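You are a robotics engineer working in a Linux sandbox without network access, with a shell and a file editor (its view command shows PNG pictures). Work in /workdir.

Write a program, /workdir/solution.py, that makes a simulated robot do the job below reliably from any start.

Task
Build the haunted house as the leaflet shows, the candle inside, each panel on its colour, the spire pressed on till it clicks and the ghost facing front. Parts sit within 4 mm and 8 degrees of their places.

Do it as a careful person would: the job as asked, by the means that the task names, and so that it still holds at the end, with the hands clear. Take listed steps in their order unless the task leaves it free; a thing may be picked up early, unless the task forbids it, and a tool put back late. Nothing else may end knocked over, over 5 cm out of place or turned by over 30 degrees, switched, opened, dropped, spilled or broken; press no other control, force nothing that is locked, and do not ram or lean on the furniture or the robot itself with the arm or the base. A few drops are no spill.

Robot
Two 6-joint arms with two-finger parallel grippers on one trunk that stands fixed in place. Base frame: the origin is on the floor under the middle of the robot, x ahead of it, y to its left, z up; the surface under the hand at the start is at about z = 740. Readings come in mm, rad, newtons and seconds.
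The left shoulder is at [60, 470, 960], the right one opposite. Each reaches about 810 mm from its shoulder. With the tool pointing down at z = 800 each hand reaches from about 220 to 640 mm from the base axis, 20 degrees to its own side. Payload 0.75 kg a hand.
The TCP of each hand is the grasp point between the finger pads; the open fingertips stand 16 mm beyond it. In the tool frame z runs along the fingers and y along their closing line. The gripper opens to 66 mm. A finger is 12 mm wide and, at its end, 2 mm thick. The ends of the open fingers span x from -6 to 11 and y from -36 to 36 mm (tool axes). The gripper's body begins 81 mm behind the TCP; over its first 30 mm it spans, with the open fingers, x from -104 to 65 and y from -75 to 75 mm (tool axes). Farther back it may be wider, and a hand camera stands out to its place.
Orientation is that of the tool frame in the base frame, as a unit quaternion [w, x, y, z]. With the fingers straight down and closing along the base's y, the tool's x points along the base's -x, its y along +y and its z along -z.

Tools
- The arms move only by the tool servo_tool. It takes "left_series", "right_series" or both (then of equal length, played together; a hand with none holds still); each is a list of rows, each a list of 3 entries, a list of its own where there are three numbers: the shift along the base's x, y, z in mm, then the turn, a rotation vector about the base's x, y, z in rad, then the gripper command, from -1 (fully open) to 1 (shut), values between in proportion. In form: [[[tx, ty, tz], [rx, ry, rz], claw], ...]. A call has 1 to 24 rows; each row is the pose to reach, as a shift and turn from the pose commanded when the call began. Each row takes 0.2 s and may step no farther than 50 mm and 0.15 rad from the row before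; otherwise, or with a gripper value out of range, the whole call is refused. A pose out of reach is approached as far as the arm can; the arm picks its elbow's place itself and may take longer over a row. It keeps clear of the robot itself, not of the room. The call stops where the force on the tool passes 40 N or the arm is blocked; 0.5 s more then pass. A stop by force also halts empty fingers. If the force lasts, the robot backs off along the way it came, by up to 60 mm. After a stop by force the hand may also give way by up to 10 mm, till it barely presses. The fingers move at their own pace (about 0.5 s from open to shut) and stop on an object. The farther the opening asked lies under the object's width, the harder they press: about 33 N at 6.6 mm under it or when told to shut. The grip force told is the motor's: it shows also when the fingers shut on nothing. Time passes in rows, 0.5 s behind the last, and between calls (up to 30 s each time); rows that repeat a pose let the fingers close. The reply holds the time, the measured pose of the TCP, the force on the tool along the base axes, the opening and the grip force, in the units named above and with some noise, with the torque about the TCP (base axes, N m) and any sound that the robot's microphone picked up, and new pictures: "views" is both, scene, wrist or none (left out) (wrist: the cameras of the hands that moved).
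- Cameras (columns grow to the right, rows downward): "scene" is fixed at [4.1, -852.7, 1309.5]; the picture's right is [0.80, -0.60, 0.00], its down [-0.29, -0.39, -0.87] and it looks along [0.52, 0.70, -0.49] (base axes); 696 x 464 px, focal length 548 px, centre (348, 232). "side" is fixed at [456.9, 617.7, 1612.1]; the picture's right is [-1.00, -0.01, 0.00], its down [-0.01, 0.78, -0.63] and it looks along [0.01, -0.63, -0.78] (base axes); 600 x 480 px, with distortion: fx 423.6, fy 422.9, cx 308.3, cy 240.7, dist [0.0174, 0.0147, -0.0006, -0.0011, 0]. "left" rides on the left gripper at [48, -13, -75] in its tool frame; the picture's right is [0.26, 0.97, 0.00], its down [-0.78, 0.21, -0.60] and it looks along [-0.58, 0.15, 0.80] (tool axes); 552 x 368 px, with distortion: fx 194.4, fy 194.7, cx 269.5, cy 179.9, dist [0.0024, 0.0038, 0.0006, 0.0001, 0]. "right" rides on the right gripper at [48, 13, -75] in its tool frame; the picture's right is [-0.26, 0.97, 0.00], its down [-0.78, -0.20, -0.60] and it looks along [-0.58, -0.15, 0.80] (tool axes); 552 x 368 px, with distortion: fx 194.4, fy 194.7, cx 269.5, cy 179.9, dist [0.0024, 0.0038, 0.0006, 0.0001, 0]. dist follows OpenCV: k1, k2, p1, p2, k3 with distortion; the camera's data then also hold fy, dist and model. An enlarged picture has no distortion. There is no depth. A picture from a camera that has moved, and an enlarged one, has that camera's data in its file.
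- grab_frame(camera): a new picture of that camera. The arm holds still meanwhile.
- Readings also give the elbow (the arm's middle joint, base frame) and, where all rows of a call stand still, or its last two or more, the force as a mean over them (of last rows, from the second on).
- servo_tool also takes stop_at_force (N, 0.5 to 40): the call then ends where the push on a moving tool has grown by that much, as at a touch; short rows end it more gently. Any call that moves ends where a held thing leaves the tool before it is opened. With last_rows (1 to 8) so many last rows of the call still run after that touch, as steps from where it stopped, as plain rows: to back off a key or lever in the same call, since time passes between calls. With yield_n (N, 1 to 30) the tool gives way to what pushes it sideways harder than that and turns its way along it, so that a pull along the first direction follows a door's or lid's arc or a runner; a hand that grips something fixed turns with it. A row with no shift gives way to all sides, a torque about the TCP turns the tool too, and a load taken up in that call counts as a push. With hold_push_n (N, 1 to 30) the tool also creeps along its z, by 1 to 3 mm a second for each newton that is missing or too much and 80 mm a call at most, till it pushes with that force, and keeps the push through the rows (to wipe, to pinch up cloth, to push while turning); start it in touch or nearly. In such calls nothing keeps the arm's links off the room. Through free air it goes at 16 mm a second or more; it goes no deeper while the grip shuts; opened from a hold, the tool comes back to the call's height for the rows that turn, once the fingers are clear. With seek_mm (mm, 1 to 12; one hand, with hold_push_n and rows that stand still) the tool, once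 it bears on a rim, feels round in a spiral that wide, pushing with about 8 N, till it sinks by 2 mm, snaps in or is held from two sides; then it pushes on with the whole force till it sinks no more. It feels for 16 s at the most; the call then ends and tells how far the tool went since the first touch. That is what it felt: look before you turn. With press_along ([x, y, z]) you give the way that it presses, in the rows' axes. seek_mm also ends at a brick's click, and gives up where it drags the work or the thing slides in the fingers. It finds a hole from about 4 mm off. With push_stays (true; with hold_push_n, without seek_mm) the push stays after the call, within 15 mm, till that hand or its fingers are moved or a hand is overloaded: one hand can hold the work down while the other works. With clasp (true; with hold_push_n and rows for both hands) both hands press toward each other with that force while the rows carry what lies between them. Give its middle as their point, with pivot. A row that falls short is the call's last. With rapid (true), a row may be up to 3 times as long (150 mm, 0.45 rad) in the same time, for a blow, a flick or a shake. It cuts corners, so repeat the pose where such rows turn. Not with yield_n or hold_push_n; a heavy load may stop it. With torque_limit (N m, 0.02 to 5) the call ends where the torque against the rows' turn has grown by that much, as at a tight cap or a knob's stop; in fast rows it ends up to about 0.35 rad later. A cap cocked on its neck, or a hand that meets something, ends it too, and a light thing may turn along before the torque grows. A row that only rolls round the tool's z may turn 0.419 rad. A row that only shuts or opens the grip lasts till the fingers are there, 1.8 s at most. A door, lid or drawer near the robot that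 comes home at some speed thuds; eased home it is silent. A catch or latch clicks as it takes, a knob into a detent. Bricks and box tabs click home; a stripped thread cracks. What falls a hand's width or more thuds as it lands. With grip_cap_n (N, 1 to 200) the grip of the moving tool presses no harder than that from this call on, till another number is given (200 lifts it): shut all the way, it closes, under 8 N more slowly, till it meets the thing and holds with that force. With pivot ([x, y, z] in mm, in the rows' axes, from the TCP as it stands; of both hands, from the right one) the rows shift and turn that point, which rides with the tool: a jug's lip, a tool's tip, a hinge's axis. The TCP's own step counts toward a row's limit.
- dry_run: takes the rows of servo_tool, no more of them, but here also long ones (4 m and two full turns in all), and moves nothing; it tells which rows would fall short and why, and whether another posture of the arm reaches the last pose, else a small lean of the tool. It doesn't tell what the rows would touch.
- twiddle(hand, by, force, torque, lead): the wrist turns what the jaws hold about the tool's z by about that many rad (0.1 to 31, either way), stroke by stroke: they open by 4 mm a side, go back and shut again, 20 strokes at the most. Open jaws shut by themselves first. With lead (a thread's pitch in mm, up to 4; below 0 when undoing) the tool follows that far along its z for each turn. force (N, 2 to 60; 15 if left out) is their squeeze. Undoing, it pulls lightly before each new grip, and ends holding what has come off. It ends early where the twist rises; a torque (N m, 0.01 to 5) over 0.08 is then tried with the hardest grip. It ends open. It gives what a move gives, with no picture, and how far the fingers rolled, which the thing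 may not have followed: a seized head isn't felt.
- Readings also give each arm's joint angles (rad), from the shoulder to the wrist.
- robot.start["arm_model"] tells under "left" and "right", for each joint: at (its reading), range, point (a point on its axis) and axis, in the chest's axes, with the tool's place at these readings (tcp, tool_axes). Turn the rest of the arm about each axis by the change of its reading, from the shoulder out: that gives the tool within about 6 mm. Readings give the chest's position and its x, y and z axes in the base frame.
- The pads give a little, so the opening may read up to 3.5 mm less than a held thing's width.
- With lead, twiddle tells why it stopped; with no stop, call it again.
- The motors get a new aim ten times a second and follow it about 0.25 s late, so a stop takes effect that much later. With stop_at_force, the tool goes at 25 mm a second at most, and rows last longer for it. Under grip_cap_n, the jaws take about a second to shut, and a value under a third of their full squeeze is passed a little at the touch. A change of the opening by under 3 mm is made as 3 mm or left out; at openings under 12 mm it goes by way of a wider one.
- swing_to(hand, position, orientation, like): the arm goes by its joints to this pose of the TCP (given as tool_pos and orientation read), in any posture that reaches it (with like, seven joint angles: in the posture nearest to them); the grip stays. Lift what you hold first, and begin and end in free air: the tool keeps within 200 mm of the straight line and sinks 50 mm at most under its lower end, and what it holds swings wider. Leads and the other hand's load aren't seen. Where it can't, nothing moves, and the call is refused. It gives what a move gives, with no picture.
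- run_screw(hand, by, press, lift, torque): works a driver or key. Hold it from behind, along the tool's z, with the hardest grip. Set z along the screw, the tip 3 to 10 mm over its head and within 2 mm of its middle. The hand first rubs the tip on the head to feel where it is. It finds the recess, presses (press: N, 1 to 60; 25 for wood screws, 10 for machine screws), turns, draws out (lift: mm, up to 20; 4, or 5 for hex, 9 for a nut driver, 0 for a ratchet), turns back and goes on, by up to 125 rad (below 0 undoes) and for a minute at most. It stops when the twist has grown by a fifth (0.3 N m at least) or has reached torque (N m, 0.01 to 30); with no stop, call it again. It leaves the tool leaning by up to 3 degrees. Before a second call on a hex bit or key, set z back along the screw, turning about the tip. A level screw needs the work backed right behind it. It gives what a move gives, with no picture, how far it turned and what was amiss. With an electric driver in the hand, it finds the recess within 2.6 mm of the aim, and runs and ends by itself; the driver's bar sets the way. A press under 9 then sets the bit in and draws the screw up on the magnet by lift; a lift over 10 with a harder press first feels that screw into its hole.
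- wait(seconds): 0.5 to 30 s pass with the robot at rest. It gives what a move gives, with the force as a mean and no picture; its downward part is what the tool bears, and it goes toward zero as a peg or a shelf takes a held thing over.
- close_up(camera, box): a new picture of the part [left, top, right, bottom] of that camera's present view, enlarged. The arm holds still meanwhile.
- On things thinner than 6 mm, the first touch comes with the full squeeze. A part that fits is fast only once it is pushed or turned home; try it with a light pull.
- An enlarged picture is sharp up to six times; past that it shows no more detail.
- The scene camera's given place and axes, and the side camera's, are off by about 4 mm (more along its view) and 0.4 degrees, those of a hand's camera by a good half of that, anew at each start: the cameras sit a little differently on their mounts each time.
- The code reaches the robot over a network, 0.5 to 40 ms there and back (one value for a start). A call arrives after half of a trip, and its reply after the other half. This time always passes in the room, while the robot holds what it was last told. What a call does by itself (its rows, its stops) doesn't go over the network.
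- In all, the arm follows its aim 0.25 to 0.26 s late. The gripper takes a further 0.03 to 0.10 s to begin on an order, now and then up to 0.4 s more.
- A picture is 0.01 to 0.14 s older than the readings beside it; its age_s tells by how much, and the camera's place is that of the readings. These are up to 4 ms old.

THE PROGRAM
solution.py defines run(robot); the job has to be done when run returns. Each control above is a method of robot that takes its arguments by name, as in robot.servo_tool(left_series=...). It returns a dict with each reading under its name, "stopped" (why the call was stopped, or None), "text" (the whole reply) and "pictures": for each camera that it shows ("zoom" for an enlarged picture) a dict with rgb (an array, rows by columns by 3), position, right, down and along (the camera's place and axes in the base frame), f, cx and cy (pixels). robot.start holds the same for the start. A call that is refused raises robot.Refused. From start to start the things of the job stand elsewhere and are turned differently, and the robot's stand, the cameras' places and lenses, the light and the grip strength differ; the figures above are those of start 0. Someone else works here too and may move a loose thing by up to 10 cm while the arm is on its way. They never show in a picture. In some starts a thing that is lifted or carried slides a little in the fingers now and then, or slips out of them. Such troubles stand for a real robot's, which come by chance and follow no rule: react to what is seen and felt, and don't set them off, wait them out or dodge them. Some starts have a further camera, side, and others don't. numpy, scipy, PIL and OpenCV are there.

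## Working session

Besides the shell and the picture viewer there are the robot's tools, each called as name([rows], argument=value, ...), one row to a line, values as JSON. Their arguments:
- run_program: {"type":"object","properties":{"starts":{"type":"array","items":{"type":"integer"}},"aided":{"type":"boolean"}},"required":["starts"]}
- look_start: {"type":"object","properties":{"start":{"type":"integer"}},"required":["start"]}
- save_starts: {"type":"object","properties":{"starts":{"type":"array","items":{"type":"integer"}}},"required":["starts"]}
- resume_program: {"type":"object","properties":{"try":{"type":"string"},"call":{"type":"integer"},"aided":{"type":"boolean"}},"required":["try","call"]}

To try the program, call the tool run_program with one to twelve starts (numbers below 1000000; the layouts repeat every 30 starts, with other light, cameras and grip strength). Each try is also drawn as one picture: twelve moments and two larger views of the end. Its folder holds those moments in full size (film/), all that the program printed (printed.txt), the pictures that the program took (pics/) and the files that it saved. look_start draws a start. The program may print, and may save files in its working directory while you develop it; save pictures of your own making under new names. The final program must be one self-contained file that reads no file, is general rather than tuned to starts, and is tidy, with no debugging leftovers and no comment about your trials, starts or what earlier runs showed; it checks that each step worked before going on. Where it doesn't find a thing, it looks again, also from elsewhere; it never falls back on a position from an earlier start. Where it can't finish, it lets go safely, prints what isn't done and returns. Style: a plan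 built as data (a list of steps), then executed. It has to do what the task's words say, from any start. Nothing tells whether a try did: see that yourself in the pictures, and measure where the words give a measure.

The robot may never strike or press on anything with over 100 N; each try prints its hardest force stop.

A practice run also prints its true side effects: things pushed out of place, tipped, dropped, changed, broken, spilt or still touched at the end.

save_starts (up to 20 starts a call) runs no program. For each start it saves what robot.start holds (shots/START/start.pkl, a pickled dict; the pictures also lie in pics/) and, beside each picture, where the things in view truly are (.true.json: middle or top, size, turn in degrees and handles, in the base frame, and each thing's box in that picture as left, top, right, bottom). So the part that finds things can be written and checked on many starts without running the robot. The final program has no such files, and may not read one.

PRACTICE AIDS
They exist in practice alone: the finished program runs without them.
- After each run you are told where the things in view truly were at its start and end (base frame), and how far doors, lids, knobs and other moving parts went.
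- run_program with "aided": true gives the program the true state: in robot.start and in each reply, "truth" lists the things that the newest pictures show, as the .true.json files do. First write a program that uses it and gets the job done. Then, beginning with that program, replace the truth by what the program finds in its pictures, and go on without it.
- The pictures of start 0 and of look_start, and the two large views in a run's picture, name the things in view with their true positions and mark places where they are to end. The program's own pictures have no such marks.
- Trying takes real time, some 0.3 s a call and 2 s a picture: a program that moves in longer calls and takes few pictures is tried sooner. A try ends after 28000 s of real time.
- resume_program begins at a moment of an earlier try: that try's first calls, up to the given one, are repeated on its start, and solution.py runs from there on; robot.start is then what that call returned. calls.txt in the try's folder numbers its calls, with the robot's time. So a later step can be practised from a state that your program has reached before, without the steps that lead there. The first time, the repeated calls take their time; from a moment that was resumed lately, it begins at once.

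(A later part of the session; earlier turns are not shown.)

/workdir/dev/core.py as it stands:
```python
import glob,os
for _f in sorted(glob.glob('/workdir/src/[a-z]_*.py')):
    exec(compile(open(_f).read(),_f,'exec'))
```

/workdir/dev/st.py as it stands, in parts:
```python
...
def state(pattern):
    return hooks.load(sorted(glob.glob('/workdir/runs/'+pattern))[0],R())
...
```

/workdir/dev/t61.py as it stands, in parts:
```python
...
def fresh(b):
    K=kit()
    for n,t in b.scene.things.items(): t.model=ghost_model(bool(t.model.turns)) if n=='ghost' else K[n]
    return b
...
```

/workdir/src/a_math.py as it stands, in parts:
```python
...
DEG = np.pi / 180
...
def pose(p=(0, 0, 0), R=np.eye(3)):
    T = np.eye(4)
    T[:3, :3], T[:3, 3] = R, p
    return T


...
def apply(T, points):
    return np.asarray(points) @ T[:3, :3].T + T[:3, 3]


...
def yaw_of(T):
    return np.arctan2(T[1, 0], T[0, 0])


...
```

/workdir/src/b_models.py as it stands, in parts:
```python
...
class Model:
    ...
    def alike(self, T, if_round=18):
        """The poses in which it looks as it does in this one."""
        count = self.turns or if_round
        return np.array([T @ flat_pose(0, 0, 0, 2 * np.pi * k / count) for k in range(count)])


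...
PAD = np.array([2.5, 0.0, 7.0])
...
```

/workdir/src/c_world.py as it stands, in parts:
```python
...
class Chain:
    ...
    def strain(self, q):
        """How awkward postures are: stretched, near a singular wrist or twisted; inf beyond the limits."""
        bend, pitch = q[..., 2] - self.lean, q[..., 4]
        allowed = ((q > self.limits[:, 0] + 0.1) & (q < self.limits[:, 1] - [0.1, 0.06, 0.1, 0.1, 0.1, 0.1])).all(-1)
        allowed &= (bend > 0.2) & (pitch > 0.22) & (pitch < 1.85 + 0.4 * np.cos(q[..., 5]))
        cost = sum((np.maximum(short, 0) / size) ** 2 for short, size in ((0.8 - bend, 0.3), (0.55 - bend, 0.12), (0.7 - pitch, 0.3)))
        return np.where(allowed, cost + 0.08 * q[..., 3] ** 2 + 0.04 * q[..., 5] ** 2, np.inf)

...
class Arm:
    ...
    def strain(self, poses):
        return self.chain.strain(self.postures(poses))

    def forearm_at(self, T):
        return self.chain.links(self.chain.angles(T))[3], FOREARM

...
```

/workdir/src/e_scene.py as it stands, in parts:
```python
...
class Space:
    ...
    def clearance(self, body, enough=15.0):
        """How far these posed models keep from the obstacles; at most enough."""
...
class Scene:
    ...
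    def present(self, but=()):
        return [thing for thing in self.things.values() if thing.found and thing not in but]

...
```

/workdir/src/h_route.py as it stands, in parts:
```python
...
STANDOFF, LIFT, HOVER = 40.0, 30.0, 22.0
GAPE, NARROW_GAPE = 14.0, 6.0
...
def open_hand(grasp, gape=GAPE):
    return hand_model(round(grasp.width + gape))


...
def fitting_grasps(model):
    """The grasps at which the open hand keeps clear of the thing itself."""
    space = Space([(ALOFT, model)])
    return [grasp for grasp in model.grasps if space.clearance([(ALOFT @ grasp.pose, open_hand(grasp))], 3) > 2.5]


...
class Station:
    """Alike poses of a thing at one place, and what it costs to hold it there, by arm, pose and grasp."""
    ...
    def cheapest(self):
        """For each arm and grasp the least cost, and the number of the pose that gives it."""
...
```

```bash
cd /workdir && cat src/f_move.py
```

```text
# ---------------------------------------------------------------- getting about

LEVERS = np.array([560.0, 560.0, 460.0, 330.0, 330.0, 330.0])
MARGIN = 22.0
STEPS = np.array([step for step in itertools.product((-1, 0, 1), repeat=3) if any(step)])


def joint_line(start, goal, step):
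    count = int(norm((goal - start) * LEVERS) / step) + 1
    return list(np.linspace(start, goal, count + 1)[1:])


def lift(q):
    """A change of the joints that raises the hand."""
    return np.array([0, -1, 0.35, 0, 0.4 * np.cos(q[3]), 0])


@functools.lru_cache(None)
def views():
    """Ways to look at a point: each line of sight, and the tool's axes for a dozen ways to hold the camera on it."""
    angles = np.array(list(itertools.product(range(0, 360, 15), (10, 22, 35, 48, 62, 76)))) * DEG
    sights = np.array([tool_axes(heading, np.pi / 2 - slope) for heading, slope in angles])
    holds = np.array([rot_z(roll) @ rot_y(pitch) @ rot_x(aside)
                      for roll in (-0.7, 0, 0.7) for pitch, aside in ((0.08, 0), (0.26, 0), (0.17, -0.45), (0.17, 0.45))])
    return sights[:, :, 2], sights[:, None] @ holds


class Mover:
    """Takes the arms through free air, and finds places to look from."""

    def __init__(self, scene):
        self.scene = scene
        self.random = np.random.default_rng(2)

    def laden(self, arm, q):
        """The arm's posed models, with what it holds."""
        body = arm.body(q)
        return body + [(body[0][0] @ arm.held.local, arm.held.model)] if arm.held else body

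    def space_for(self, arm, more=()):
        other = self.scene.other(arm)
        return self.scene.space(more=self.laden(other, other.q) + list(more))

    def escape(self, arm, start, space, wanted):
        """Readings that lead from a posture out into free air, never nearer to anything than at first; or None."""
        T, first = arm.pose_at(start), space.clearance(self.laden(arm, start), wanted)
        queue, seen, most, best = [(0, (0, 0, 0), first, [start])], {(0, 0, 0)}, MARGIN + 3, None
        while queue and len(seen) < 900 and most < wanted:
            _, cell, room, path = heapq.heappop(queue)
            if room > most:
                most, best = room, path
            for step in set(map(tuple, cell + STEPS)) - seen if most < wanted else ():
                seen.add(step)
                shift = 10.0 * np.array(step)
                q = arm.chain.within(arm.posture(pose(shift) @ T))
                room = space.clearance(self.laden(arm, q), wanted)
                if room > min(first - 1.5, 12) and norm((q - path[-1]) * LEVERS) < 150:
                    heapq.heappush(queue, (0.12 * norm(shift) + 0.06 * shift @ (T[:3, 2] - UP) - room, step, room, path + [q]))
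        return best

    def cross(self, arm, start, goal, space):
        """Corners of a way between two postures in free air, or None; a tree grows from each until they meet."""
        def advance(a, b):
            for q in joint_line(a, b, 20):
                if space.clearance(self.laden(arm, q), MARGIN) < MARGIN:
                    break
                a = q
            return a

        def grow(tree, target):
            branch = min(tree, key=lambda branch: norm((branch[-1] - target) * LEVERS))
            tree.append(branch + [advance(branch[-1], target)])
            return tree[-1]

        trees = [[start]], [[goal]]
        for k in range(300):
            size = min(0.012 * k, 0.4) * self.random.random()
            near = start + (goal - start) * self.random.choice([0, 1, self.random.random()])
            target = near + size * (self.random.uniform(0, 3) * lift(near) + self.random.normal(size=6) * (k > 8))
            one = grow(trees[k % 2], arm.chain.within(target) if k else start)
            two = grow(trees[1 - k % 2], one[-1])
            if np.allclose(one[-1], two[-1]):
                rest = two + one[-2::-1] if k % 2 else one + two[-2::-1]
                corners = [rest.pop(0)]
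                while rest:
                    far = next((n for n in range(len(rest) - 1, 0, -1) if np.allclose(advance(corners[-1], rest[n]), rest[n])), 0)
                    corners, rest = corners + [rest[far]], rest[far + 1:]
                return corners
        return None

    def way(self, arm, goal):
        """Readings that lead to the goal without touching anything, closer together near obstacles; or None."""
        space = self.space_for(arm)
        for room in (MARGIN + 4, 55):
            back = space.clearance(self.laden(arm, goal), 1) >= 1 and self.escape(arm, goal, space, room)
            out = back and self.escape(arm, arm.q, space, room)
            if not out:
                break
            corners = self.cross(arm, out[-1], back[-1], space)
            if corners:
                path = [q for a, b in zip(corners, corners[1:]) for q in joint_line(a, b, 21)]
                path = [q for k, q in enumerate(path, 1 - len(path)) if k % 2 == 0 or space.clearance(self.laden(arm, q), 30) < 30]
                return out[1:] + path + back[-2::-1]
        return None

    def go(self, arm, goal):
        """Goes to these readings; False if there is no free way."""
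        for _ in range(3):
            path = self.way(arm, goal)
            if path is None:
                return False
            if arm.follow(path):
                if not arm.in_step:
                    arm.get_in_step()
                return True
        raise Trouble(f'the {arm.side} arm was stopped on its way')

    def travel(self, arm, goal, alone=False):
        """Goes to these readings; the other arm makes way if it has to and may."""
        if not self.go(arm, goal):
            if alone:
                raise Trouble(f'the {arm.side} arm finds no free way')
            self.park(self.scene.other(arm))
            self.travel(arm, goal, alone=True)

    def park(self, arm):
        home = pose((330, arm.flank * 430, 1080), tool_axes(0, 0.15))
        self.travel(arm, arm.posture(home), alone=True)

    def make_way(self, arm, postures):
        """Parks the other arm if it is near this arm's coming postures."""
        other = self.scene.other(arm)
        space = Space(self.laden(other, other.q))
        if any(space.clearance(arm.body(q), 60) < 60 for q in postures):
            self.park(other)

    def vantage(self, arm, points, distance, slope=40, bias=None, unlike=(), obstacles=(), through=()):
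        """Readings from which the hand's camera sees these points well, or None.

        It prefers to look down by the slope (degrees), along lines with a low bias, from postures unlike the given
        ones. It keeps clear of further obstacles, and the things named in through do not count as hiding the points.
        """
        sights, axes = views()
        reaches = distance * np.array([0.7, 1.0, 1.35, 1.8])
        eyes = points.mean(0) - sights[:, None] * reaches[:, None]
        poses = np.tile(np.eye(4), (*eyes.shape[:2], axes.shape[1], 1, 1))
        poses[..., :3, :3] = axes[:, None]
        poses[..., :3, 3] = eyes[:, :, None] - (axes @ arm.eye[:3, 3])[:, None]
        q = arm.chain.angles(poses)
        cost = 0.6 * arm.strain(poses) + 1.5 * np.abs(np.log(reaches / distance))[:, None]
        cost += ((np.arcsin(-sights[:, 2]) / DEG - slope) / 30)[:, None, None] ** 2
        cost += np.linalg.norm((q - arm.q) * LEVERS, axis=-1) / 2500
        if bias:
            cost += bias(sights)[:, None, None]
        for posture in unlike:
            cost += 3 * np.exp(-((q - posture) ** 2 @ [6, 6, 3, 1, 1.5, 1]))
        space = self.space_for(arm, obstacles)
        open_ = np.isfinite(cost)
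        cost[open_] += np.where(space.leeway(poses[open_], hand_model(round(arm.opening))) > 35, 0, np.inf)
        cameras = poses[open_] @ arm.eye
        seen = (points - cameras[:, None, :3, 3]) @ cameras[:, :3, :3]
        u, v = (seen[..., :2] / np.maximum(seen[..., 2:], 1)).transpose(2, 0, 1)
        cost[open_] += 4 * ((np.abs(u) > 1.3) | (v < -0.85) | (v > -0.2)).mean(1)
        scenery = [entry for entry in self.scene.scenery(arm, through) if entry[0] is not arm]
        scenery += [(None, T, model) for T, model in obstacles]
        traced = set()
        for _ in range(400):
            best = np.unravel_index(cost.argmin(), cost.shape)
            if not np.isfinite(cost[best]):
                return None
            if best[:2] in traced:
                posture = arm.posture(poses[best])
                if space.clearance(self.laden(arm, posture), 35) >= 35:
                    return posture
                cost[best] = np.inf
            else:
                traced.add(best[:2])
                rays = points - eyes[best[:2]]
                cost[best[:2]] += 6 * (cast(eyes[best[:2]], unit(rays), scenery)[0] < np.linalg.norm(rays, axis=1) - 4).mean()
        return None

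    def watch(self, arm, points, distance, **wishes):
        """Goes to a vantage; False if there is none to be reached."""
        posture = self.vantage(arm, points, distance, **wishes)
        return posture is not None and self.go(arm, posture)
```

```bash
cd /workdir && sed -n 842,866p runs/028_start144/log.txt | cut -c1-200; echo ...; sed -n 894,960p runs/028_start144/log.txt | grep -v "miss\|  at " | cut -c1-200; cat dev/t61.py | head -40; cat dev/st.py dev/dbg.py | head -90
```

```text
1242 ===== install fence 2 741 cpu 110
1243 route fence 2 7.7 14.0 [('left', array([ 330.,  120., 1052.]), array([-28.,   0.,  23.])), ('right', array([456., -73., 772.]), array([14.,  0., 23.]))]
1252   p234 l panel rack sh 0.93 n 301 su 0 [-0.7  0.  -0.2  0.   0.1 -0. ]
1252   p234 l fence 2 sh 0.94 n 58 su 0 [ 0.2 -0.2  0.1 -0.6 -0.4  0.1]
1254   p235 l panel rack sh 0.90 n 258 su 0 [-0.3 -0.  -0.1  0.   0.   0.1]
1254   p235 l fence 2 sh 0.83 n 43 su 0 [-0.  -0.1  0.1  0.1 -0.  -0.1]
1254   p235 l fence 2 sh 0.61 n 21 su 3 [-4.9 -0.3 -0.   0.   0.4  0.9]
1254   p235 l fence 2 sh 0.85 n 42 su 0 [-0.  -1.1  0.1  0.6  0.  -0.2]
1256   p236 l panel rack sh 0.89 n 228 su 0 [-0.1 -0.  -0.2  0.  -0.  -0. ]
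1256   p236 l fence 2 sh 0.75 n 37 su 0 [ 0.   0.1  0.2  0.1  0.1 -0.1]
1256   p236 l fence 2 sh 0.75 n 37 su 0 [ 0.   0.1  0.2  0.1  0.1 -0.1]
1256   p236 l fence 2 sh 0.69 n 26 su 6 [-4.9  0.  -0.  -0.1  0.2  0.9]
1258 reach miss [ 0.5 -0.8  0.3] [0.2 0.3 0.2]
1260 grip 5.1 [ 0.5 -0.   0.3 -0.   0.1 -0. ]
1263 lifted [ 0.4 -0.3 29. ] [ 3.3 -0.2 -2.8]
1264   p237 l fence 2 sh 0.60 n 16 su 0 [ 0.3 -0.3  0.7 -0.5 -0.2  0.2]
1264   p237 l fence 2 sh 0.78 n 20 su 0 [ 0.3  0.1  1.4 -0.1 -0.1  0.2]
1273   p238 r fence 2 sh 0.91 n 247 su 2 [ 1.3  2.4  1.1  1.  -0.7  0.8]
1295   p239 r fence 2 sh 0.97 n 305 su 3 [ 0.7 -1.1 -0.3 -0.6  0.7 -0.2]
1295 TROUBLE the right arm finds no free way
1296 route fence 2 6.2 14.0 [('left', array([ 330.,  120., 1052.]), array([-28.,  -0.,  22.])), ('right', array([456., -73., 772.]), array([14.,  0., 23.]))]
1311   p240 r fence 2 sh 0.94 n 281 su 2 [-0.5  1.5 -1.3  0.3  0.3  0.2]
1312 TROUBLE the right arm finds no free way
1313 route fence 2 6.2 14.0 [('left', array([ 330.,  120., 1052.]), array([-27.,  -0.,  24.])), ('right', array([456., -73., 772.]), array([14.,  0., 23.]))]
1330   p241 r fence 2 sh 0.95 n 289 su 0 [-0.1  0.2  0.7 -0.3 -0.1 -0.1]
...
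1385 TROUBLE the right arm finds no free way
1386 route fence 2 0.3 14.0 [('left', array([478., 285., 760.]), array([-28.,  -0.,  24.]))]
1405   p251 r panel rack sh 0.96 n 542 su 8 [-1.1 -0.7  0.7  0.4  0.2 -0. ]
1405   p251 r fence 2 sh 0.97 n 94 su 1 [-0.9 -0.   0.3 -0.4 -0.2 -0.2]
1406   p252 l panel rack sh 0.96 n 217 su 1 [-0.2  0.7 -0.   0.   0.1 -0. ]
1406   p252 l fence 2 sh 0.52 n 12 su 0 [ 0.3  0.1  0.   0.  -0.1  0. ]
1410   p253 r panel rack sh 0.95 n 533 su 2 [0.  0.1 0.2 0.2 0.  0. ]
1410   p253 r fence 2 sh 0.93 n 91 su 0 [ 0.2 -0.1  0.4  0.2 -0.   0.1]
1410   p254 l panel rack sh 0.98 n 204 su 0 [ 0.1  0.4  0.1 -0.  -0.  -0. ]
1410   p254 l fence 2 sh 0.85 n 21 su 1 [ 0.2 -0.4  0.4  0.  -0.1 -0. ]
1418   p255 r panel rack sh 0.94 n 515 su 1 [ 0.3 -0.1  0.2  0.1  0.   0. ]
1418   p255 r fence 2 sh 0.98 n 87 su 0 [ 0.1 -0.1 -0.   0.  -0.  -0. ]
1419   p256 l panel rack sh 0.91 n 186 su 1 [-0.1  0.4  0.2 -0.  -0.  -0.1]
1419   p256 l fence 2 sh 0.68 n 15 su 0 [ 0.1 -0.1  0.2  0.  -0.   0. ]
1429   p257 r fence 2 sh 0.55 n 43 su 1 [-0.2 -0.2  0.9 -1.4  0.  -0. ]
1429   p257 r fence 2 sh 0.99 n 79 su 2 [-0.7 -3.7  5.5 -9.5  0.8 -0.5]
1429 is down [ 1.6 -1.6  7.3 -9.6  0.6 -0.2]
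1437   p258 r panel rack sh 0.91 n 480 su 7 [ 1.3 -1.6  0.1  0.1  0.1  0. ]
1437   p258 r fence 2 sh 0.97 n 91 su 0 [ 0.   0.3 -0.4  0.1 -0.1  0.1]
1438   p259 l panel rack sh 0.92 n 178 su 0 [ 0.   0.1 -0.  -0.  -0.  -0. ]
1438   p259 l fence 2 sh 0.88 n 20 su 1 [ 0.4  0.1  0.   0.  -0.1 -0. ]
1439 route fence 2 0.5 14.0 [('left', array([407., 287., 760.]), array([-28.,  -0.,  23.]))]
1454   p260 r panel rack sh 0.96 n 540 su 3 [-1.2  1.1  0.3  0.2  0.2  0.2]
1454   p260 r fence 2 sh 0.73 n 173 su 1 [ 0.2  1.  -0.7  0.2 -0.1  0.2]
1454   p260 r fence 2 sh 0.90 n 192 su 1 [ 1.6  1.8 -1.1  0.6 -1.2  0.8]
1455   p261 l panel rack sh 0.97 n 198 su 0 [ 0.4 -0.   0.1 -0.  -0.  -0.1]
1455   p261 l fence 2 sh 0.69 n 18 su 1 [-0.5 -0.2  0.3 -0.   0.1 -0.1]
1458   p262 r panel rack sh 0.98 n 490 su 1 [-0.4 -0.   0.2  0.1  0.1  0. ]
1458   p262 r fence 2 sh 0.92 n 199 su 1 [ 0.8  0.4 -0.6 -0.  -0.2  0.2]
1459   p263 l panel rack sh 0.97 n 180 su 0 [ 0.3  0.1  0.  -0.  -0.  -0.1]
1459   p263 l fence 2 sh 0.75 n 21 su 1 [-0.7 -0.2  0.3 -0.   0.1 -0.1]
1467   p264 r fence 2 sh 0.39 n 76 su 9 [ 0.1 -2.4  2.3 -6.1  0.2  0.2]
1467   p264 r fence 2 sh 0.95 n 192 su 3 [ -0.4  -3.1   5.7 -11.2   1.8  -0.2]
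1467 is down [  1.6  -3.    7.9 -11.7   1.3  -0.3]
1474   p265 r panel rack sh 0.92 n 498 su 1 [-0.8 -0.2  0.1  0.1  0.  -0.1]
1474   p265 r fence 2 sh 0.90 n 192 su 4 [ 1.4  0.3 -0.9  0.2 -1.2  0.3]
1475   p266 l panel rack sh 0.96 n 162 su 1 [ 0.3 -0.2  0.2  0.  -0.1 -0.1]
1475   p266 l fence 2 sh 0.61 n 15 su 0 [-0.4 -0.2  0.2 -0.  -0.   0. ]
1495 END 875 cpu 124
from st import *
import sys,time
def fresh(b):
    K=kit()
    for n,t in b.scene.things.items(): t.model=ghost_model(bool(t.model.turns)) if n=='ghost' else K[n]
    return b
if __name__=='__main__':
  for pat in sys.argv[1:]:
    b=fresh(state(pat)); sc=b.scene; t=sc.things[pat.split('install_')[1].strip('*').replace('_',' ')]; t0=time.time()
    if t.name=='ghost': t.model=ghost_model(True)
    H,c=b.router.route(t,[b.base.pose@b.seats[t]],[],GAPE); print(pat,round(c,1),[(h.arm.side,h.end[:3,3].round()) for h in H],round(time.time()-t0,1))
"load a dumped state offline"
from dbg import *
import core,hooks,sys,types
sys.modules['hh']=core
class R:
    class Refused(Exception): pass
def state(pattern):
    return hooks.load(sorted(glob.glob('/workdir/runs/'+pattern))[0],R())
def follows(run):
    f=open(glob.glob(f'/workdir/runs/{run}/follow.pkl')[0],'rb'); out=[]
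    while True:
        try: out.append(pickle.load(f))
        except EOFError: return out
core.L=lambda *a:None
from core import *
import pickle,time
np.set_printoptions(precision=2,suppress=True,linewidth=200)
def draw(pic,fits,k=2):
    im=cv2.resize(pic.rgb[:,:,::-1],None,fx=k,fy=k,interpolation=cv2.INTER_CUBIC)
    for f in fits:
        if f.edges is None: continue
        u,_,_=f.edges.drawn(pic,inverse(pic.pose)@f.pose)
        for p,g in zip((u+.5)*k-.5,f.good): cv2.circle(im,(int(p[0]*16),int(p[1]*16)),7*k,(0,255,0) if g else (0,0,255),-1,cv2.LINE_AA,4)
    return im
def wire(im,pic,T,solids,col=(255,255,0),k=2,allv=False):
    view=inverse(pic.pose)@T; eye=inverse(view)[:3,3]
    for s in solids:
        fc=np.einsum('ijk,ik->ij',s.normals,unit(eye-s.ends[:,0]))
        m=((fc[:,0]>0)!=(fc[:,1]>0))|((fc.min(1)>0)&((s.normals[:,0]*s.normals[:,1]).sum(1)<0.8))
        for a,b in apply(view,s.ends[m]):
            if a[2]<3 and b[2]<3: continue
            if a[2]<3: a=b+(a-b)*(b[2]-3)/(b[2]-a[2])
            if b[2]<3: b=a+(b-a)*(a[2]-3)/(a[2]-b[2])
            u=np.clip((pic.pixels(np.array([a,b]))+.5)*k-.5,-3e4,3e4)
            cv2.line(im,tuple((u[0]*16).astype(int)),tuple((u[1]*16).astype(int)),col,1,cv2.LINE_AA,4)
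    return im
class Still:
    "a saved picture with a fixed pose"
    def __new__(cls,d):
        p=Picture.__new__(StillPic); p.rgb=d['rgb']; p.f=d['f']; p.centre=d['centre']; p.size=np.array(p.rgb.shape[1::-1])
        p.plain=p.rgb.astype(np.float32); p.log=np.log(cv2.GaussianBlur(p.plain,(0,0),.6)+BLACK_LEVEL); p.soft=cv2.blur(p.log,(5,5)); p.T=d['T']; p.d=d; return p
class StillPic(Picture):
    @property
    def pose(self): return self.T
def keep(sc,pic,name,**more):
    return dict(name=name,rgb=pic.rgb,f=pic.f,centre=pic.centre,T=pic.pose,side=pic.arm.side,hands={a.side:(a.pose,a.opening) for a in sc.arms},q=pic.arm.q,**more)
def truth(robot,name,k=0):
    return [t for t in robot.start['truth'] if name in t['name']][k]
def saved(run,n):
    import types
    d=pickle.load(open(glob.glob(f'/workdir/runs/{run}/fit/{n:03d}.pkl')[0],'rb')); d['rgb']=cv2.imdecode(d['rgb'],1); p=Still(d); p.arm=types.SimpleNamespace(balance=np.zeros(3))
    p.hands=[(None,T,fingers_model(round(o)) if h==d['side'] else hand_model(round(o))) for h,(T,o,q) in d['hands'].items()]
    return p
```

```bash
cd /workdir && sed -n 930,1018p runs/028_start145/log.txt | grep -v "miss\|  at " | cut -c1-200; grep -n "STOP\|SOUND" runs/028_start145/log.txt; grep -n "tow" runs/028_start145/log.txt
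```

```text
1331 route ghost 2.8 14.0 [('right', array([261., -44., 772.]), array([ 1.,  0., 33.]))]
1343   p232 r ghost sh 0.91 n 32 su 1 [-1.  -1.1 -0.1 -0.   0.   0.2]
1345   p233 r ghost sh 0.97 n 47 su 0 [ 0.5 -0.1  0.3  0.  -0.  -0.1]
1347   p234 r ghost sh 0.97 n 38 su 0 [ 0.3 -0.1  0.3 -0.  -0.   0.1]
1352   p235 r ghost sh 0.96 n 44 su 1 [ 0.7  0.2  0.3 -0.  -0.1  0.1]
1355 grip 26.8 [-1.7 -0.  -0.1  0.  -0.3  0. ]
1358 lifted [-0.  -0.2 30.3] [ 1.2  0.6 -2.4]
1358   p236 r ghost sh 0.88 n 21 su 1 [ 0.3 -0.1 -0.1  0.6  0.2  0.1]
1360 TROUBLE the right arm finds no free way
1360 route ghost 7.7 14.0 [('right', array([ 396., -300.,  752.]), array([-1., -0., 33.])), ('right', array([261., -44., 772.]), array([ 1.,  0., 33.]))]
1362 TROUBLE the right arm finds no free way
1363 route ghost 7.7 14.0 [('right', array([ 396., -300.,  752.]), array([-1., -0., 33.])), ('right', array([261., -44., 772.]), array([ 1.,  0., 33.]))]
1364 TROUBLE the right arm finds no free way
1365 route ghost 7.7 14.0 [('right', array([ 396., -300.,  752.]), array([-1., -0., 33.])), ('right', array([261., -44., 772.]), array([ 1.,  0., 33.]))]
1366 TROUBLE the right arm finds no free way
1368 route ghost 0.0 14.0 [('right', array([ 396., -300.,  752.]), array([-1., -0., 33.]))]
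1387   p237 l ghost sh 0.73 n 19 su 0 [ 1.5  0.7 -0.1  0.4 -0.8 -0.1]
1387   p237 l ghost sh 0.00 n 0 su 0 [ 1.1  0.4 -0.1  0.1 -0.2 -0. ]
1387   p237 l ghost sh 0.09 n 2 su 0 [ 7.6  2.8  0.4  1.7 -4.4 -0.1]
1388   p238 r ghost sh 0.88 n 22 su 0 [-0.1 -0.   0.1 -0.2  0.3  0. ]
1391   p239 l ghost sh 0.44 n 15 su 0 [ 1.7  0.7  0.1  0.6 -1.7 -0.1]
1391   p239 l ghost sh 0.00 n 0 su 0 [0. 0. 0. 0. 0. 0.]
1391   p239 l ghost sh 0.00 n 0 su 0 [0. 0. 0. 0. 0. 0.]
1392   p240 r ghost sh 0.83 n 19 su 0 [-0.   0.  -0.1 -0.   0.1 -0. ]
1392   p240 r ghost sh 0.84 n 20 su 0 [-0.1  0.  -0.2 -0.   0.3 -0. ]
1392   p240 r ghost sh 0.95 n 20 su 0 [-3.  -0.8 -0.  -1.3  4.2 -0. ]
1397   p241 l ghost sh 0.00 n 0 su 0 [0. 0. 0. 0. 0. 0.]
1397   p241 l ghost sh 0.00 n 0 su 0 [0. 0. 0. 0. 0. 0.]
1397   p241 l ghost sh 0.00 n 0 su 0 [0. 0. 0. 0. 0. 0.]
1397 is down [ 1.3 -0.2  0.6  0.2 -0.   0.1]
1402   p242 l ghost sh 0.84 n 50 su 2 [ 2.6  0.6  1.6 -0.2  0.4  0. ]
1402   p242 l ghost sh 0.84 n 50 su 1 [ 2.   1.2  2.2 -0.5  0.4 -0.3]
1402   p242 l ghost sh 0.80 n 46 su 0 [ 1.8  1.5  2.7 -1.3  0.  -2.4]
1402   p242 l ghost sh 0.87 n 103 su 1 [ 0.5 -0.5  0.2 -0.7 -0.7  1.6]
1402   p243 r ghost sh 0.72 n 74 su 1 [ 0.4 -0.8  0.1  0.3 -0.1 -0.2]
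1403 route ghost 3.7 14.0 [('right', array([260., -44., 772.]), array([ 1., -0., 33.]))]
1415   p244 r ghost sh 0.99 n 66 su 1 [ 0.7 -0.9  0.2 -0.1 -0.   0.1]
1417   p245 r ghost sh 0.95 n 69 su 0 [ 0.2 -0.1  0.3  0.1 -0.1  0. ]
1419   p246 r ghost sh 0.97 n 63 su 1 [-0.1 -0.4  0.1  0.1  0.   0. ]
1423   p247 r ghost sh 0.98 n 66 su 0 [ 0.2  0.1  0.2  0.1  0.  -0.1]
1427 grip 26.4 [-1.4  0.   1.6 -0.  -0.1  0. ]
1429 lifted [ 0.5 -0.5 30.2] [ 0.9 -0.2 -2.8]
1430   p248 r ghost sh 0.94 n 32 su 0 [-0.7 -0.3 -0.4  0.2  0.5  0. ]
1447   p249 l base sh 0.99 n 123 su 3 [-0.9 -0.4 -0.3 -0.  -0.2 -0.1]
1447   p249 l ghost sh 0.84 n 69 su 1 [-1.1  0.8 -0.5  0.5  0.8 -0.2]
1447   p249 l ghost sh 0.79 n 68 su 0 [-1.4  0.6 -0.8  0.8  0.8 -0.2]
1447   p249 l ghost sh 0.80 n 66 su 0 [-1.2  0.8 -0.8  1.5  0.1  0.4]
1448   p250 r base sh 0.95 n 171 su 1 [-0.3 -0.2 -0.4  0.1 -0.  -0.1]
1448   p250 r ghost sh 0.84 n 31 su 0 [ 0.3  0.   0.2  0.1 -0.4  0. ]
1452   p251 l base sh 0.97 n 107 su 1 [ 0.1 -0.3 -0.  -0.1 -0.1 -0. ]
1452   p251 l ghost sh 0.95 n 68 su 0 [-0.1  0.2  0.1  0.2  0.4 -0.3]
1452   p252 r base sh 0.93 n 156 su 0 [ 0.2  0.1 -0.   0.1 -0.1 -0.1]
1452   p252 r ghost sh 0.74 n 26 su 0 [ 0.2  0.   0.1  0.1 -0.3  0.1]
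1461   p253 l base sh 0.98 n 109 su 0 [-0.1 -0.1  0.  -0.1 -0.1  0. ]
1461   p253 l ghost sh 0.91 n 70 su 0 [-0.3  0.1  0.2  0.1  0.1 -0. ]
1462   p254 r base sh 0.96 n 162 su 1 [ 0.1 -0.2 -0.1  0.1 -0.  -0.1]
1462   p254 r ghost sh 0.68 n 25 su 0 [ 0.2  0.1  0.1  0.1 -0.2  0. ]
1471   p255 l ghost sh 0.91 n 72 su 0 [-0.1 -0.3 -0.1 -0.2  0.3 -0.1]
1471 is down [-0.2 -0.5 -0.2 -0.2  0.3 -0.1]
1476   p256 l base sh 0.97 n 85 su 1 [ 0.  -0.3 -0.  -0.  -0.1 -0.1]
1476   p256 l ghost sh 0.79 n 91 su 1 [ 0.6 -0.3  0.1 -0.8  0.5 -0.6]
1476   p256 l ghost sh 0.81 n 117 su 1 [ 0.2 -0.6  0.5 -1.6  1.5 -0.9]
1476   p256 l ghost sh 0.76 n 91 su 0 [ 0.2 -0.6  0.2 -1.3  1.  -0.7]
1477   p257 r base sh 0.95 n 192 su 0 [-0.1  0.4 -0.1  0.   0.   0. ]
1477   p257 r ghost sh 0.90 n 73 su 1 [-0.3 -0.7 -0.  -0.3 -0.3  0.5]
1477 PLACED ghost [-0.1  0.9  0.3  0.8 -0.2  0.1]
1477 ===== install tree 844 cpu 122
1477 route tree inf 14.0 [('left', array([483., -55., 772.]), array([ 0.,  0., 52.]))]
1478 route tree inf 6.0 [('left', array([483., -55., 772.]), array([ 0.,  0., 52.]))]
791:1062   STOP right stopped in row 4 (right hand): the force on the tool passed its limit at 40 N (the readings are from after the stop); the commanded pose is now the measured one opening 21.6 [378.2 -81.1 964.1]
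812:1098   SOUND heard: snap
98: 295 tow [-58.9 -45.6   0.   -0.    0.   -5.2] 51.402638548988605
113: 326 towed [-62.4 -46.9  -0. ] [-61.7 -47.7   0. ] -5.214771517579154 [ 7.9  5.5 -2.7]
115: 359 tow [0. 0. 0. 0. 0. 0.] 0.0
274: 554 tow [0. 0. 0. 0. 0. 0.] 0.0
```

```bash
cd /workdir && sed -n 755,821p runs/028_start145/log.txt | cut -c1-170; cd dev && cat > t80.py <<'EOF'
from t61 import *
b=fresh(state(sys.argv[1])); sc=b.scene; t=sc.things[sys.argv[2]]
for th in sc.present(): print(th.name,th.pose[:3,3].round(),round(yaw_of(th.pose)/DEG))
space,G=sc.space(but=[t]),fitting_grasps(t.model)
for gape in (GAPE,NARROW_GAPE):
    tk=Station(sc.arms,G,t.model.alike(t.pose),LIFT,space,gape).cheapest()[0]
    print('taking',gape,tk.min(1),np.isfinite(tk).sum(1))
S=Station(sc.arms,G,t.model.alike(b.base.pose@b.seats[t]),t.model.entry+HOVER,space); gv=S.cheapest()[0]
print('giving',gv.min(1),np.isfinite(gv).sum(1),'strain',S.strain.min((1,2)),np.isfinite(S.strain).sum((1,2)))
for a,k,n in zip(*np.where(np.isfinite(S.strain))):
    g=G[n]; T=S.stages[:,k,n]
    print(a,k,apply(g.pose,PAD).round(),(T[0][:3,2]).round(2),'strain %.1f'%S.strain[a,k,n],'hand',[round(space.clearance([(x,open_hand(g))],30)) for x in T],'arm',[round(space.clearance([sc.arms[a].forearm_at(x)],30)) for x in T])
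EOF
python t80.py '028_start145/state/*install_tree*' tree
```

```text
1025   p185 l base sh 0.00 n 0 su 0 [0. 0. 0. 0. 0. 0.]
1025   p185 l roof sh 0.91 n 234 su 5 [ 0.3 -0.4  0.  -0.3 -0.  -0.1]
1025   p185 l ceiling sh 0.52 n 11 su 0 [ 0.1  0.2 -0.1 -0.   0.   0. ]
1025   p185 l ceiling sh 0.59 n 10 su 1 [ 0.8  0.4 -0.1 -0.   0.   0. ]
1025   p185 l spire sh 0.91 n 64 su 1 [-0.  -0.8  0.3 -0.1  0.  -0. ]
1026   p186 r base sh 0.95 n 63 su 0 [-0.1  0.4  0.1  0.  -0.   0. ]
1026   p186 r roof sh 0.88 n 117 su 1 [-0.2 -0.   0.3  0.1 -0.   0. ]
1026   p186 r ceiling sh 0.00 n 0 su 0 [0. 0. 0. 0. 0. 0.]
1026   p186 r ceiling sh 0.00 n 0 su 0 [0. 0. 0. 0. 0. 0.]
1026   p186 r spire sh 0.89 n 37 su 0 [ 0.   0.2  0.1 -0.2 -0.  -0. ]
1026 miss 10 [  0.5   1.4 -11.4] [0.2 0.1 0.1]
1027 miss 6 [ 0.3  1.  -6.3] [ 0.1 -0.1  0.1]
1029 miss 3 [ 1.7 -0.1 -3.4] [ 0.1 -0.1 -0.2]
1032 miss 16 [ -0.4   0.6 -16.5] [-0.1 -0.2 -0.2]
1034   p187 l base sh 0.00 n 0 su 0 [0. 0. 0. 0. 0. 0.]
1034   p187 l base sh 0.00 n 0 su 0 [0. 0. 0. 0. 0. 0.]
1034   p187 l roof sh 0.91 n 233 su 4 [ 0.4 -0.4  0.  -0.3 -0.  -0. ]
1034   p187 l ceiling sh 0.62 n 12 su 0 [ 0.2  0.1 -0.1 -0.   0.   0. ]
1034   p187 l ceiling sh 0.61 n 11 su 0 [ 0.2  0.3 -0.  -0.   0.   0. ]
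1034   p187 l spire sh 0.91 n 67 su 1 [ 0.3 -0.7 -0.1  0.   0.2  0.1]
1035   p188 r base sh 0.98 n 65 su 0 [ 0.2  0.3 -0.1  0.  -0.   0. ]
1035   p188 r roof sh 0.90 n 109 su 0 [-0.2  0.1  0.1  0.1 -0.   0. ]
1035   p188 r ceiling sh 0.00 n 0 su 0 [0. 0. 0. 0. 0. 0.]
1035   p188 r ceiling sh 0.00 n 0 su 0 [0. 0. 0. 0. 0. 0.]
1035   p188 r spire sh 0.92 n 38 su 0 [-0.   0.2  0.  -0.1 -0.  -0. ]
1035 miss 10 [  0.1   0.8 -11.3] [-0.1 -0.1 -0.2]
1037 miss 6 [ 0.1  0.7 -5.7] [ 0.  -0.  -0.2]
1037 miss 3 [ 0.7  0.3 -3.2] [-0.  -0.  -0.3]
1040    at 0 left [-0.4 -0.2  1.4] [ 0.8  0.6 10.4]
1041   p189 l spire sh 0.94 n 58 su 0 [ 0.1 -0.1 -0.7 -0.4  0.1 -0. ]
1041 is down [-0.3 -0.2  0.8 -0.3 -0.1  0.2]
1044 press 12 [379.2 -79.4 967.3] [ 1.5  1.3 14.8] False
1048 press 15 [379.  -80.  964.2] [ 1.4  1.  18.1] False
1051 press 18 [379.  -80.3 964.1] [ 6.2  5.8 27.5] False
1054 press 21 [378.3 -80.9 964. ] [ 6.8  7.  31.5] False
1058 press 24 [378.2 -81.1 964.1] [ 6.1  6.2 34.3] False
1062   STOP right stopped in row 4 (right hand): the force on the tool passed its limit at 40 N (the readings are from after the stop); the commanded pose is now the meas
1062 press 27 [378.2 -80.1 964. ] [ 7.   5.9 35. ] False
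1067   p190 l base sh 0.00 n 0 su 0 [0. 0. 0. 0. 0. 0.]
1067   p190 l base sh 0.00 n 0 su 0 [0. 0. 0. 0. 0. 0.]
1067   p190 l spire sh 0.90 n 79 su 1 [-1.1 -1.3  0.5  0.4  0.2  0.1]
1068   p191 r base sh 0.99 n 179 su 1 [ 0.5  0.7  0.1 -0.  -0.   0. ]
1068   p191 r spire sh 0.99 n 72 su 2 [-0.1  0.3  1.1 -0.8 -0.1  0.1]
1071 route spire 2.4 14.0 [('right', array([380., -82., 948.]), array([ 0.,  0., 16.]))]
1081   p192 r base sh 0.00 n 0 su 0 [0. 0. 0. 0. 0. 0.]
1081   p192 r base sh 0.00 n 0 su 0 [0. 0. 0. 0. 0. 0.]
1081   p192 r spire sh 1.00 n 90 su 1 [-0.4 -0.2 -0.8 -0.1  0.1 -0.1]
1083   p193 r base sh 0.00 n 0 su 0 [0. 0. 0. 0. 0. 0.]
1083   p193 r base sh 0.00 n 0 su 0 [0. 0. 0. 0. 0. 0.]
1083   p193 r spire sh 0.95 n 89 su 0 [ 0.6 -0.5 -0.2 -0.1  0.  -0.1]
1085   p194 r base sh 0.00 n 0 su 0 [0. 0. 0. 0. 0. 0.]
1085   p194 r base sh 0.00 n 0 su 0 [0. 0. 0. 0. 0. 0.]
1085   p194 r spire sh 0.97 n 90 su 0 [ 0.  -0.1 -0.  -0.1 -0.   0.1]
1086 reach miss [-1.6 -0.7  0.2] [0.1 0.1 0.4]
1089 grip 22.9 [-1.6 -0.   0.2  0.  -0.1 -0. ]
1092 press 12 [373.7 -79.6 963.1] [-0.9 -0.6 13. ] False
1095 press 15 [374.3 -79.6 958.6] [ 0.1 -0.2 15. ] False
1098   SOUND heard: snap
1098 press 18 [374.2 -79.5 956. ] [ 0.9  0.1 20. ] True
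1106   p195 l base sh 0.99 n 187 su 0 [ 0.5  0.1 -0.1 -0.1 -0.  -0. ]
1106   p195 l spire sh 0.00 n 0 su 0 [0. 0. 0. 0. 0. 0.]
1106   p195 l spire sh 0.00 n 0 su 0 [0. 0. 0. 0. 0. 0.]
1106   p195 l spire sh 0.00 n 0 su 0 [0. 0. 0. 0. 0. 0.]
1106 TROUBLE the spire is not where it was
1111   p196 r base sh 1.00 n 334 su 1 [-1.2  1.1 -0.1  0.1 -0.  -0.2]
1115   p197 r spire sh 1.00 n 65 su 1 [ 1.4 -0.2  0.8 -0.2 -0.2  0.1]
1115 PLACED spire [ 0.   0.5 -2.   0.3  0.2 -0.3]
base [368. -43. 772.] -166
post rack [ 591. -313.  759.] -118
panel rack [518. 342. 760.] -84
post 1 [414. -20. 772.] 14
post 2 [318. -45. 772.] 14
post 3 [ 439. -117.  772.] 15
post 4 [ 342. -142.  772.] 15
fence 1 [453. 273. 760.] -84
fence 2 [524. 281. 760.] -84
yellow panel [427. -69. 772.] -75
green panel [ 391. -130.  772.] 14
orange panel [366. -33. 772.] -166
purple panel [330. -95. 773.] -75
roof [378. -82. 879.] 14
ceiling [378. -82. 872.] -76
tree [596. 288. 761.] -84
spire [378. -82. 950.] 95
pumpkin [403.  24. 772.] -86
candle [378. -82. 758.] -65
ghost [260. -45. 771.] -166
taking 14.0 [0.08  inf] [64  0]
taking 6.0 [0.08  inf] [64  0]
giving [ inf 4.07] [0 1] strain [0.43 0.02] [ 3 66]
0 0 [-0. -2. 32.] [ 0.23 -0.91 -0.35] strain 0.6 hand [-4, -3, 7] arm [30, 30, 30]
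0 0 [-0. -2. 31.] [ 0.24 -0.95 -0.18] strain 0.7 hand [-14, 3, -12] arm [30, 30, 30]
0 1 [ 0.  2. 32.] [ 0.23 -0.91 -0.35] strain 0.4 hand [-21, -3, 7] arm [30, 30, 30]
1 0 [ 0.  0. 52.] [ 0.91  0.23 -0.34] strain 0.4 hand [-32, -29, -29] arm [0, 18, 25]
1 0 [ 0.  0. 52.] [ 0.84  0.22 -0.5 ] strain 0.3 hand [-30, -31, -27] arm [13, 27, 30]
1 0 [ 0.  0. 52.] [ 0.74  0.19 -0.64] strain 0.4 hand [-33, -31, -22] arm [14, 30, 30]
1 0 [ 0.  0. 52.] [ 0.62  0.16 -0.77] strain 0.3 hand [-32, -31, -32] arm [11, 30, 30]
1 0 [ 0.  0. 52.] [ 0.48  0.13 -0.87] strain 0.2 hand [-24, -20, -24] arm [4, 17, 30]
1 0 [ 0.  0. 52.] [ 0.33  0.09 -0.94] strain 0.2 hand [-21, -21, -21] arm [2, 30, 30]
1 0 [ 0.  0. 52.] [ 0.17  0.05 -0.98] strain 0.5 hand [-21, -21, -20] arm [19, 30, 30]
1 0 [ 0.  0. 75.] [ 0.91  0.23 -0.34] strain 0.4 hand [-31, -29, -24] arm [13, 30, 30]
1 0 [ 0.  0. 75.] [ 0.84  0.22 -0.5 ] strain 0.3 hand [-30, -31, -21] arm [20, 30, 30]
1 0 [ 0.  0. 75.] [ 0.74  0.19 -0.64] strain 0.4 hand [-32, -32, -21] arm [23, 30, 30]
1 0 [ 0.  0. 75.] [ 0.62  0.16 -0.77] strain 0.3 hand [-31, -21, -30] arm [25, 30, 30]
1 0 [ 0.  0. 75.] [ 0.48  0.13 -0.87] strain 0.2 hand [-20, -21, -18] arm [13, 30, 30]
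1 0 [ 0.  0. 75.] [ 0.33  0.09 -0.94] strain 0.3 hand [-20, -21, -20] arm [22, 30, 30]
1 0 [ 0.  0. 75.] [ 0.17  0.05 -0.98] strain 0.7 hand [-20, -21, -19] arm [30, 30, 30]
1 0 [-11.   0.  84.] [ 0.91  0.23 -0.34] strain 0.4 hand [-31, -30, -25] arm [12, 30, 30]
1 0 [-11.   0.  84.] [ 0.84  0.22 -0.5 ] strain 0.3 hand [-32, -32, -21] arm [18, 30, 30]
1 0 [-11.   0.  84.] [ 0.74  0.19 -0.64] strain 0.4 hand [-32, -33, -27] arm [23, 30, 30]
1 0 [-11.   0.  84.] [ 0.62  0.16 -0.77] strain 0.2 hand [-29, -21, -29] arm [22, 30, 30]
1 0 [-11.   0.  84.] [ 0.48  0.13 -0.87] strain 0.2 hand [-21, -21, -21] arm [9, 30, 30]
1 0 [-11.   0.  84.] [ 0.33  0.09 -0.94] strain 0.3 hand [-21, -19, -21] arm [30, 30, 30]
1 0 [-11.   0.  84.] [ 0.17  0.05 -0.98] strain 2.0 hand [-19, -8, -12] arm [30, 30, 30]
1 0 [11.  0. 84.] [ 0.91  0.23 -0.34] strain 0.4 hand [-32, -21, -15] arm [24, 30, 30]
1 0 [11.  0. 84.] [ 0.84  0.22 -0.5 ] strain 0.3 hand [-29, -26, -20] arm [30, 30, 30]
1 0 [11.  0. 84.] [ 0.74  0.19 -0.64] strain 0.4 hand [-32, -27, -13] arm [30, 30, 30]
1 0 [11.  0. 84.] [ 0.62  0.16 -0.77] strain 0.3 hand [-32, -24, -20] arm [30, 30, 30]
1 0 [11.  0. 84.] [ 0.48  0.13 -0.87] strain 0.2 hand [-20, -21, -18] arm [25, 30, 30]
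1 0 [11.  0. 84.] [ 0.33  0.09 -0.94] strain 0.2 hand [-21, -21, -18] arm [29, 30, 30]
1 0 [11.  0. 84.] [ 0.17  0.05 -0.98] strain 0.4 hand [-21, -14, -8] arm [30, 30, 30]
1 0 [ 0.  0. 30.] [ 0.84  0.22 -0.5 ] strain 0.3 hand [-32, -29, -27] arm [-1, 17, 24]
1 0 [ 0.  0. 30.] [ 0.74  0.19 -0.64] strain 0.5 hand [-31, -29, -28] arm [3, 18, 30]
1 0 [ 0.  0. 30.] [ 0.62  0.16 -0.77] strain 0.4 hand [-32, -32, -32] arm [2, 19, 30]
1 0 [ 0.  2. 32.] [-0.23  0.91 -0.34] strain 0.2 hand [-9, -4, -10] arm [30, 30, 30]
1 1 [ 0.  0. 52.] [ 0.17  0.05 -0.98] strain 0.4 hand [-11, 4, 3] arm [19, 30, 30]
1 1 [ 0.  0. 52.] [ 0.33  0.09 -0.94] strain 0.0 hand [-16, -11, -12] arm [4, 30, 30]
1 1 [ 0.  0. 52.] [ 0.48  0.13 -0.87] strain 0.1 hand [-19, -10, -19] arm [1, 14, 30]
1 1 [ 0.  0. 52.] [ 0.62  0.16 -0.77] strain 0.3 hand [-32, -31, -32] arm [11, 30, 30]
1 1 [ 0.  0. 52.] [ 0.74  0.19 -0.64] strain 0.5 hand [-32, -32, -27] arm [14, 30, 30]
1 1 [ 0.  0. 52.] [ 0.84  0.22 -0.5 ] strain 0.5 hand [-32, -32, -26] arm [12, 29, 30]
1 1 [ 0.  0. 52.] [ 0.91  0.23 -0.34] strain 0.6 hand [-33, -27, -33] arm [2, 21, 25]
1 1 [ 0.  0. 75.] [ 0.17  0.05 -0.98] strain 0.7 hand [-5, 12, 10] arm [30, 30, 30]
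1 1 [ 0.  0. 75.] [ 0.33  0.09 -0.94] strain 0.0 hand [-13, 0, -11] arm [25, 30, 30]
1 1 [ 0.  0. 75.] [ 0.48  0.13 -0.87] strain 0.0 hand [-14, -8, -10] arm [10, 30, 30]
1 1 [ 0.  0. 75.] [ 0.62  0.16 -0.77] strain 0.2 hand [-32, -17, -31] arm [24, 30, 30]
1 1 [ 0.  0. 75.] [ 0.74  0.19 -0.64] strain 0.4 hand [-33, -32, -23] arm [24, 30, 30]
1 1 [ 0.  0. 75.] [ 0.84  0.22 -0.5 ] strain 0.5 hand [-30, -30, -21] arm [20, 30, 30]
1 1 [ 0.  0. 75.] [ 0.91  0.23 -0.34] strain 0.6 hand [-32, -31, -23] arm [16, 30, 30]
1 1 [-11.   0.  84.] [ 0.17  0.05 -0.98] strain 0.3 hand [-3, 6, 2] arm [30, 30, 30]
1 1 [-11.   0.  84.] [ 0.33  0.09 -0.94] strain 0.0 hand [-13, -7, -12] arm [30, 30, 30]
1 1 [-11.   0.  84.] [ 0.48  0.13 -0.87] strain 0.1 hand [-13, -11, -13] arm [22, 30, 30]
1 1 [-11.   0.  84.] [ 0.62  0.16 -0.77] strain 0.2 hand [-32, -19, -22] arm [30, 30, 30]
1 1 [-11.   0.  84.] [ 0.74  0.19 -0.64] strain 0.4 hand [-33, -31, -14] arm [30, 30, 30]
1 1 [-11.   0.  84.] [ 0.84  0.22 -0.5 ] strain 0.4 hand [-30, -26, -17] arm [30, 30, 30]
1 1 [-11.   0.  84.] [ 0.91  0.23 -0.34] strain 0.6 hand [-29, -21, -13] arm [22, 30, 30]
1 1 [11.  0. 84.] [ 0.17  0.05 -0.98] strain 3.4 hand [7, 26, 22] arm [30, 30, 30]
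1 1 [11.  0. 84.] [ 0.33  0.09 -0.94] strain 0.0 hand [-7, 12, 1] arm [30, 30, 30]
1 1 [11.  0. 84.] [ 0.48  0.13 -0.87] strain 0.0 hand [-10, 0, -12] arm [11, 30, 30]
1 1 [11.  0. 84.] [ 0.62  0.16 -0.77] strain 0.1 hand [-24, -10, -24] arm [21, 30, 30]
1 1 [11.  0. 84.] [ 0.74  0.19 -0.64] strain 0.4 hand [-32, -29, -28] arm [24, 30, 30]
1 1 [11.  0. 84.] [ 0.84  0.22 -0.5 ] strain 0.5 hand [-29, -32, -21] arm [15, 30, 30]
1 1 [11.  0. 84.] [ 0.91  0.23 -0.34] strain 0.6 hand [-31, -31, -23] arm [14, 30, 30]
1 1 [ 0.  0. 30.] [ 0.62  0.16 -0.77] strain 0.4 hand [-32, -32, -32] arm [2, 19, 30]
1 1 [ 0.  0. 30.] [ 0.74  0.19 -0.64] strain 0.6 hand [-31, -32, -27] arm [4, 17, 30]
1 1 [ 0.  0. 30.] [ 0.84  0.22 -0.5 ] strain 0.5 hand [-31, -31, -31] arm [1, 16, 26]
1 1 [ 0.  0. 30.] [ 0.91  0.23 -0.34] strain 0.6 hand [-32, -31, -30] arm [-9, 10, 19]
1 1 [-0. -2. 32.] [-0.23  0.91 -0.34] strain 0.3 hand [8, -4, 13] arm [30, 30, 30]
1 1 [-0. -2. 31.] [-0.24  0.95 -0.17] strain 0.4 hand [9, 2, 5] arm [30, 30, 30]
```

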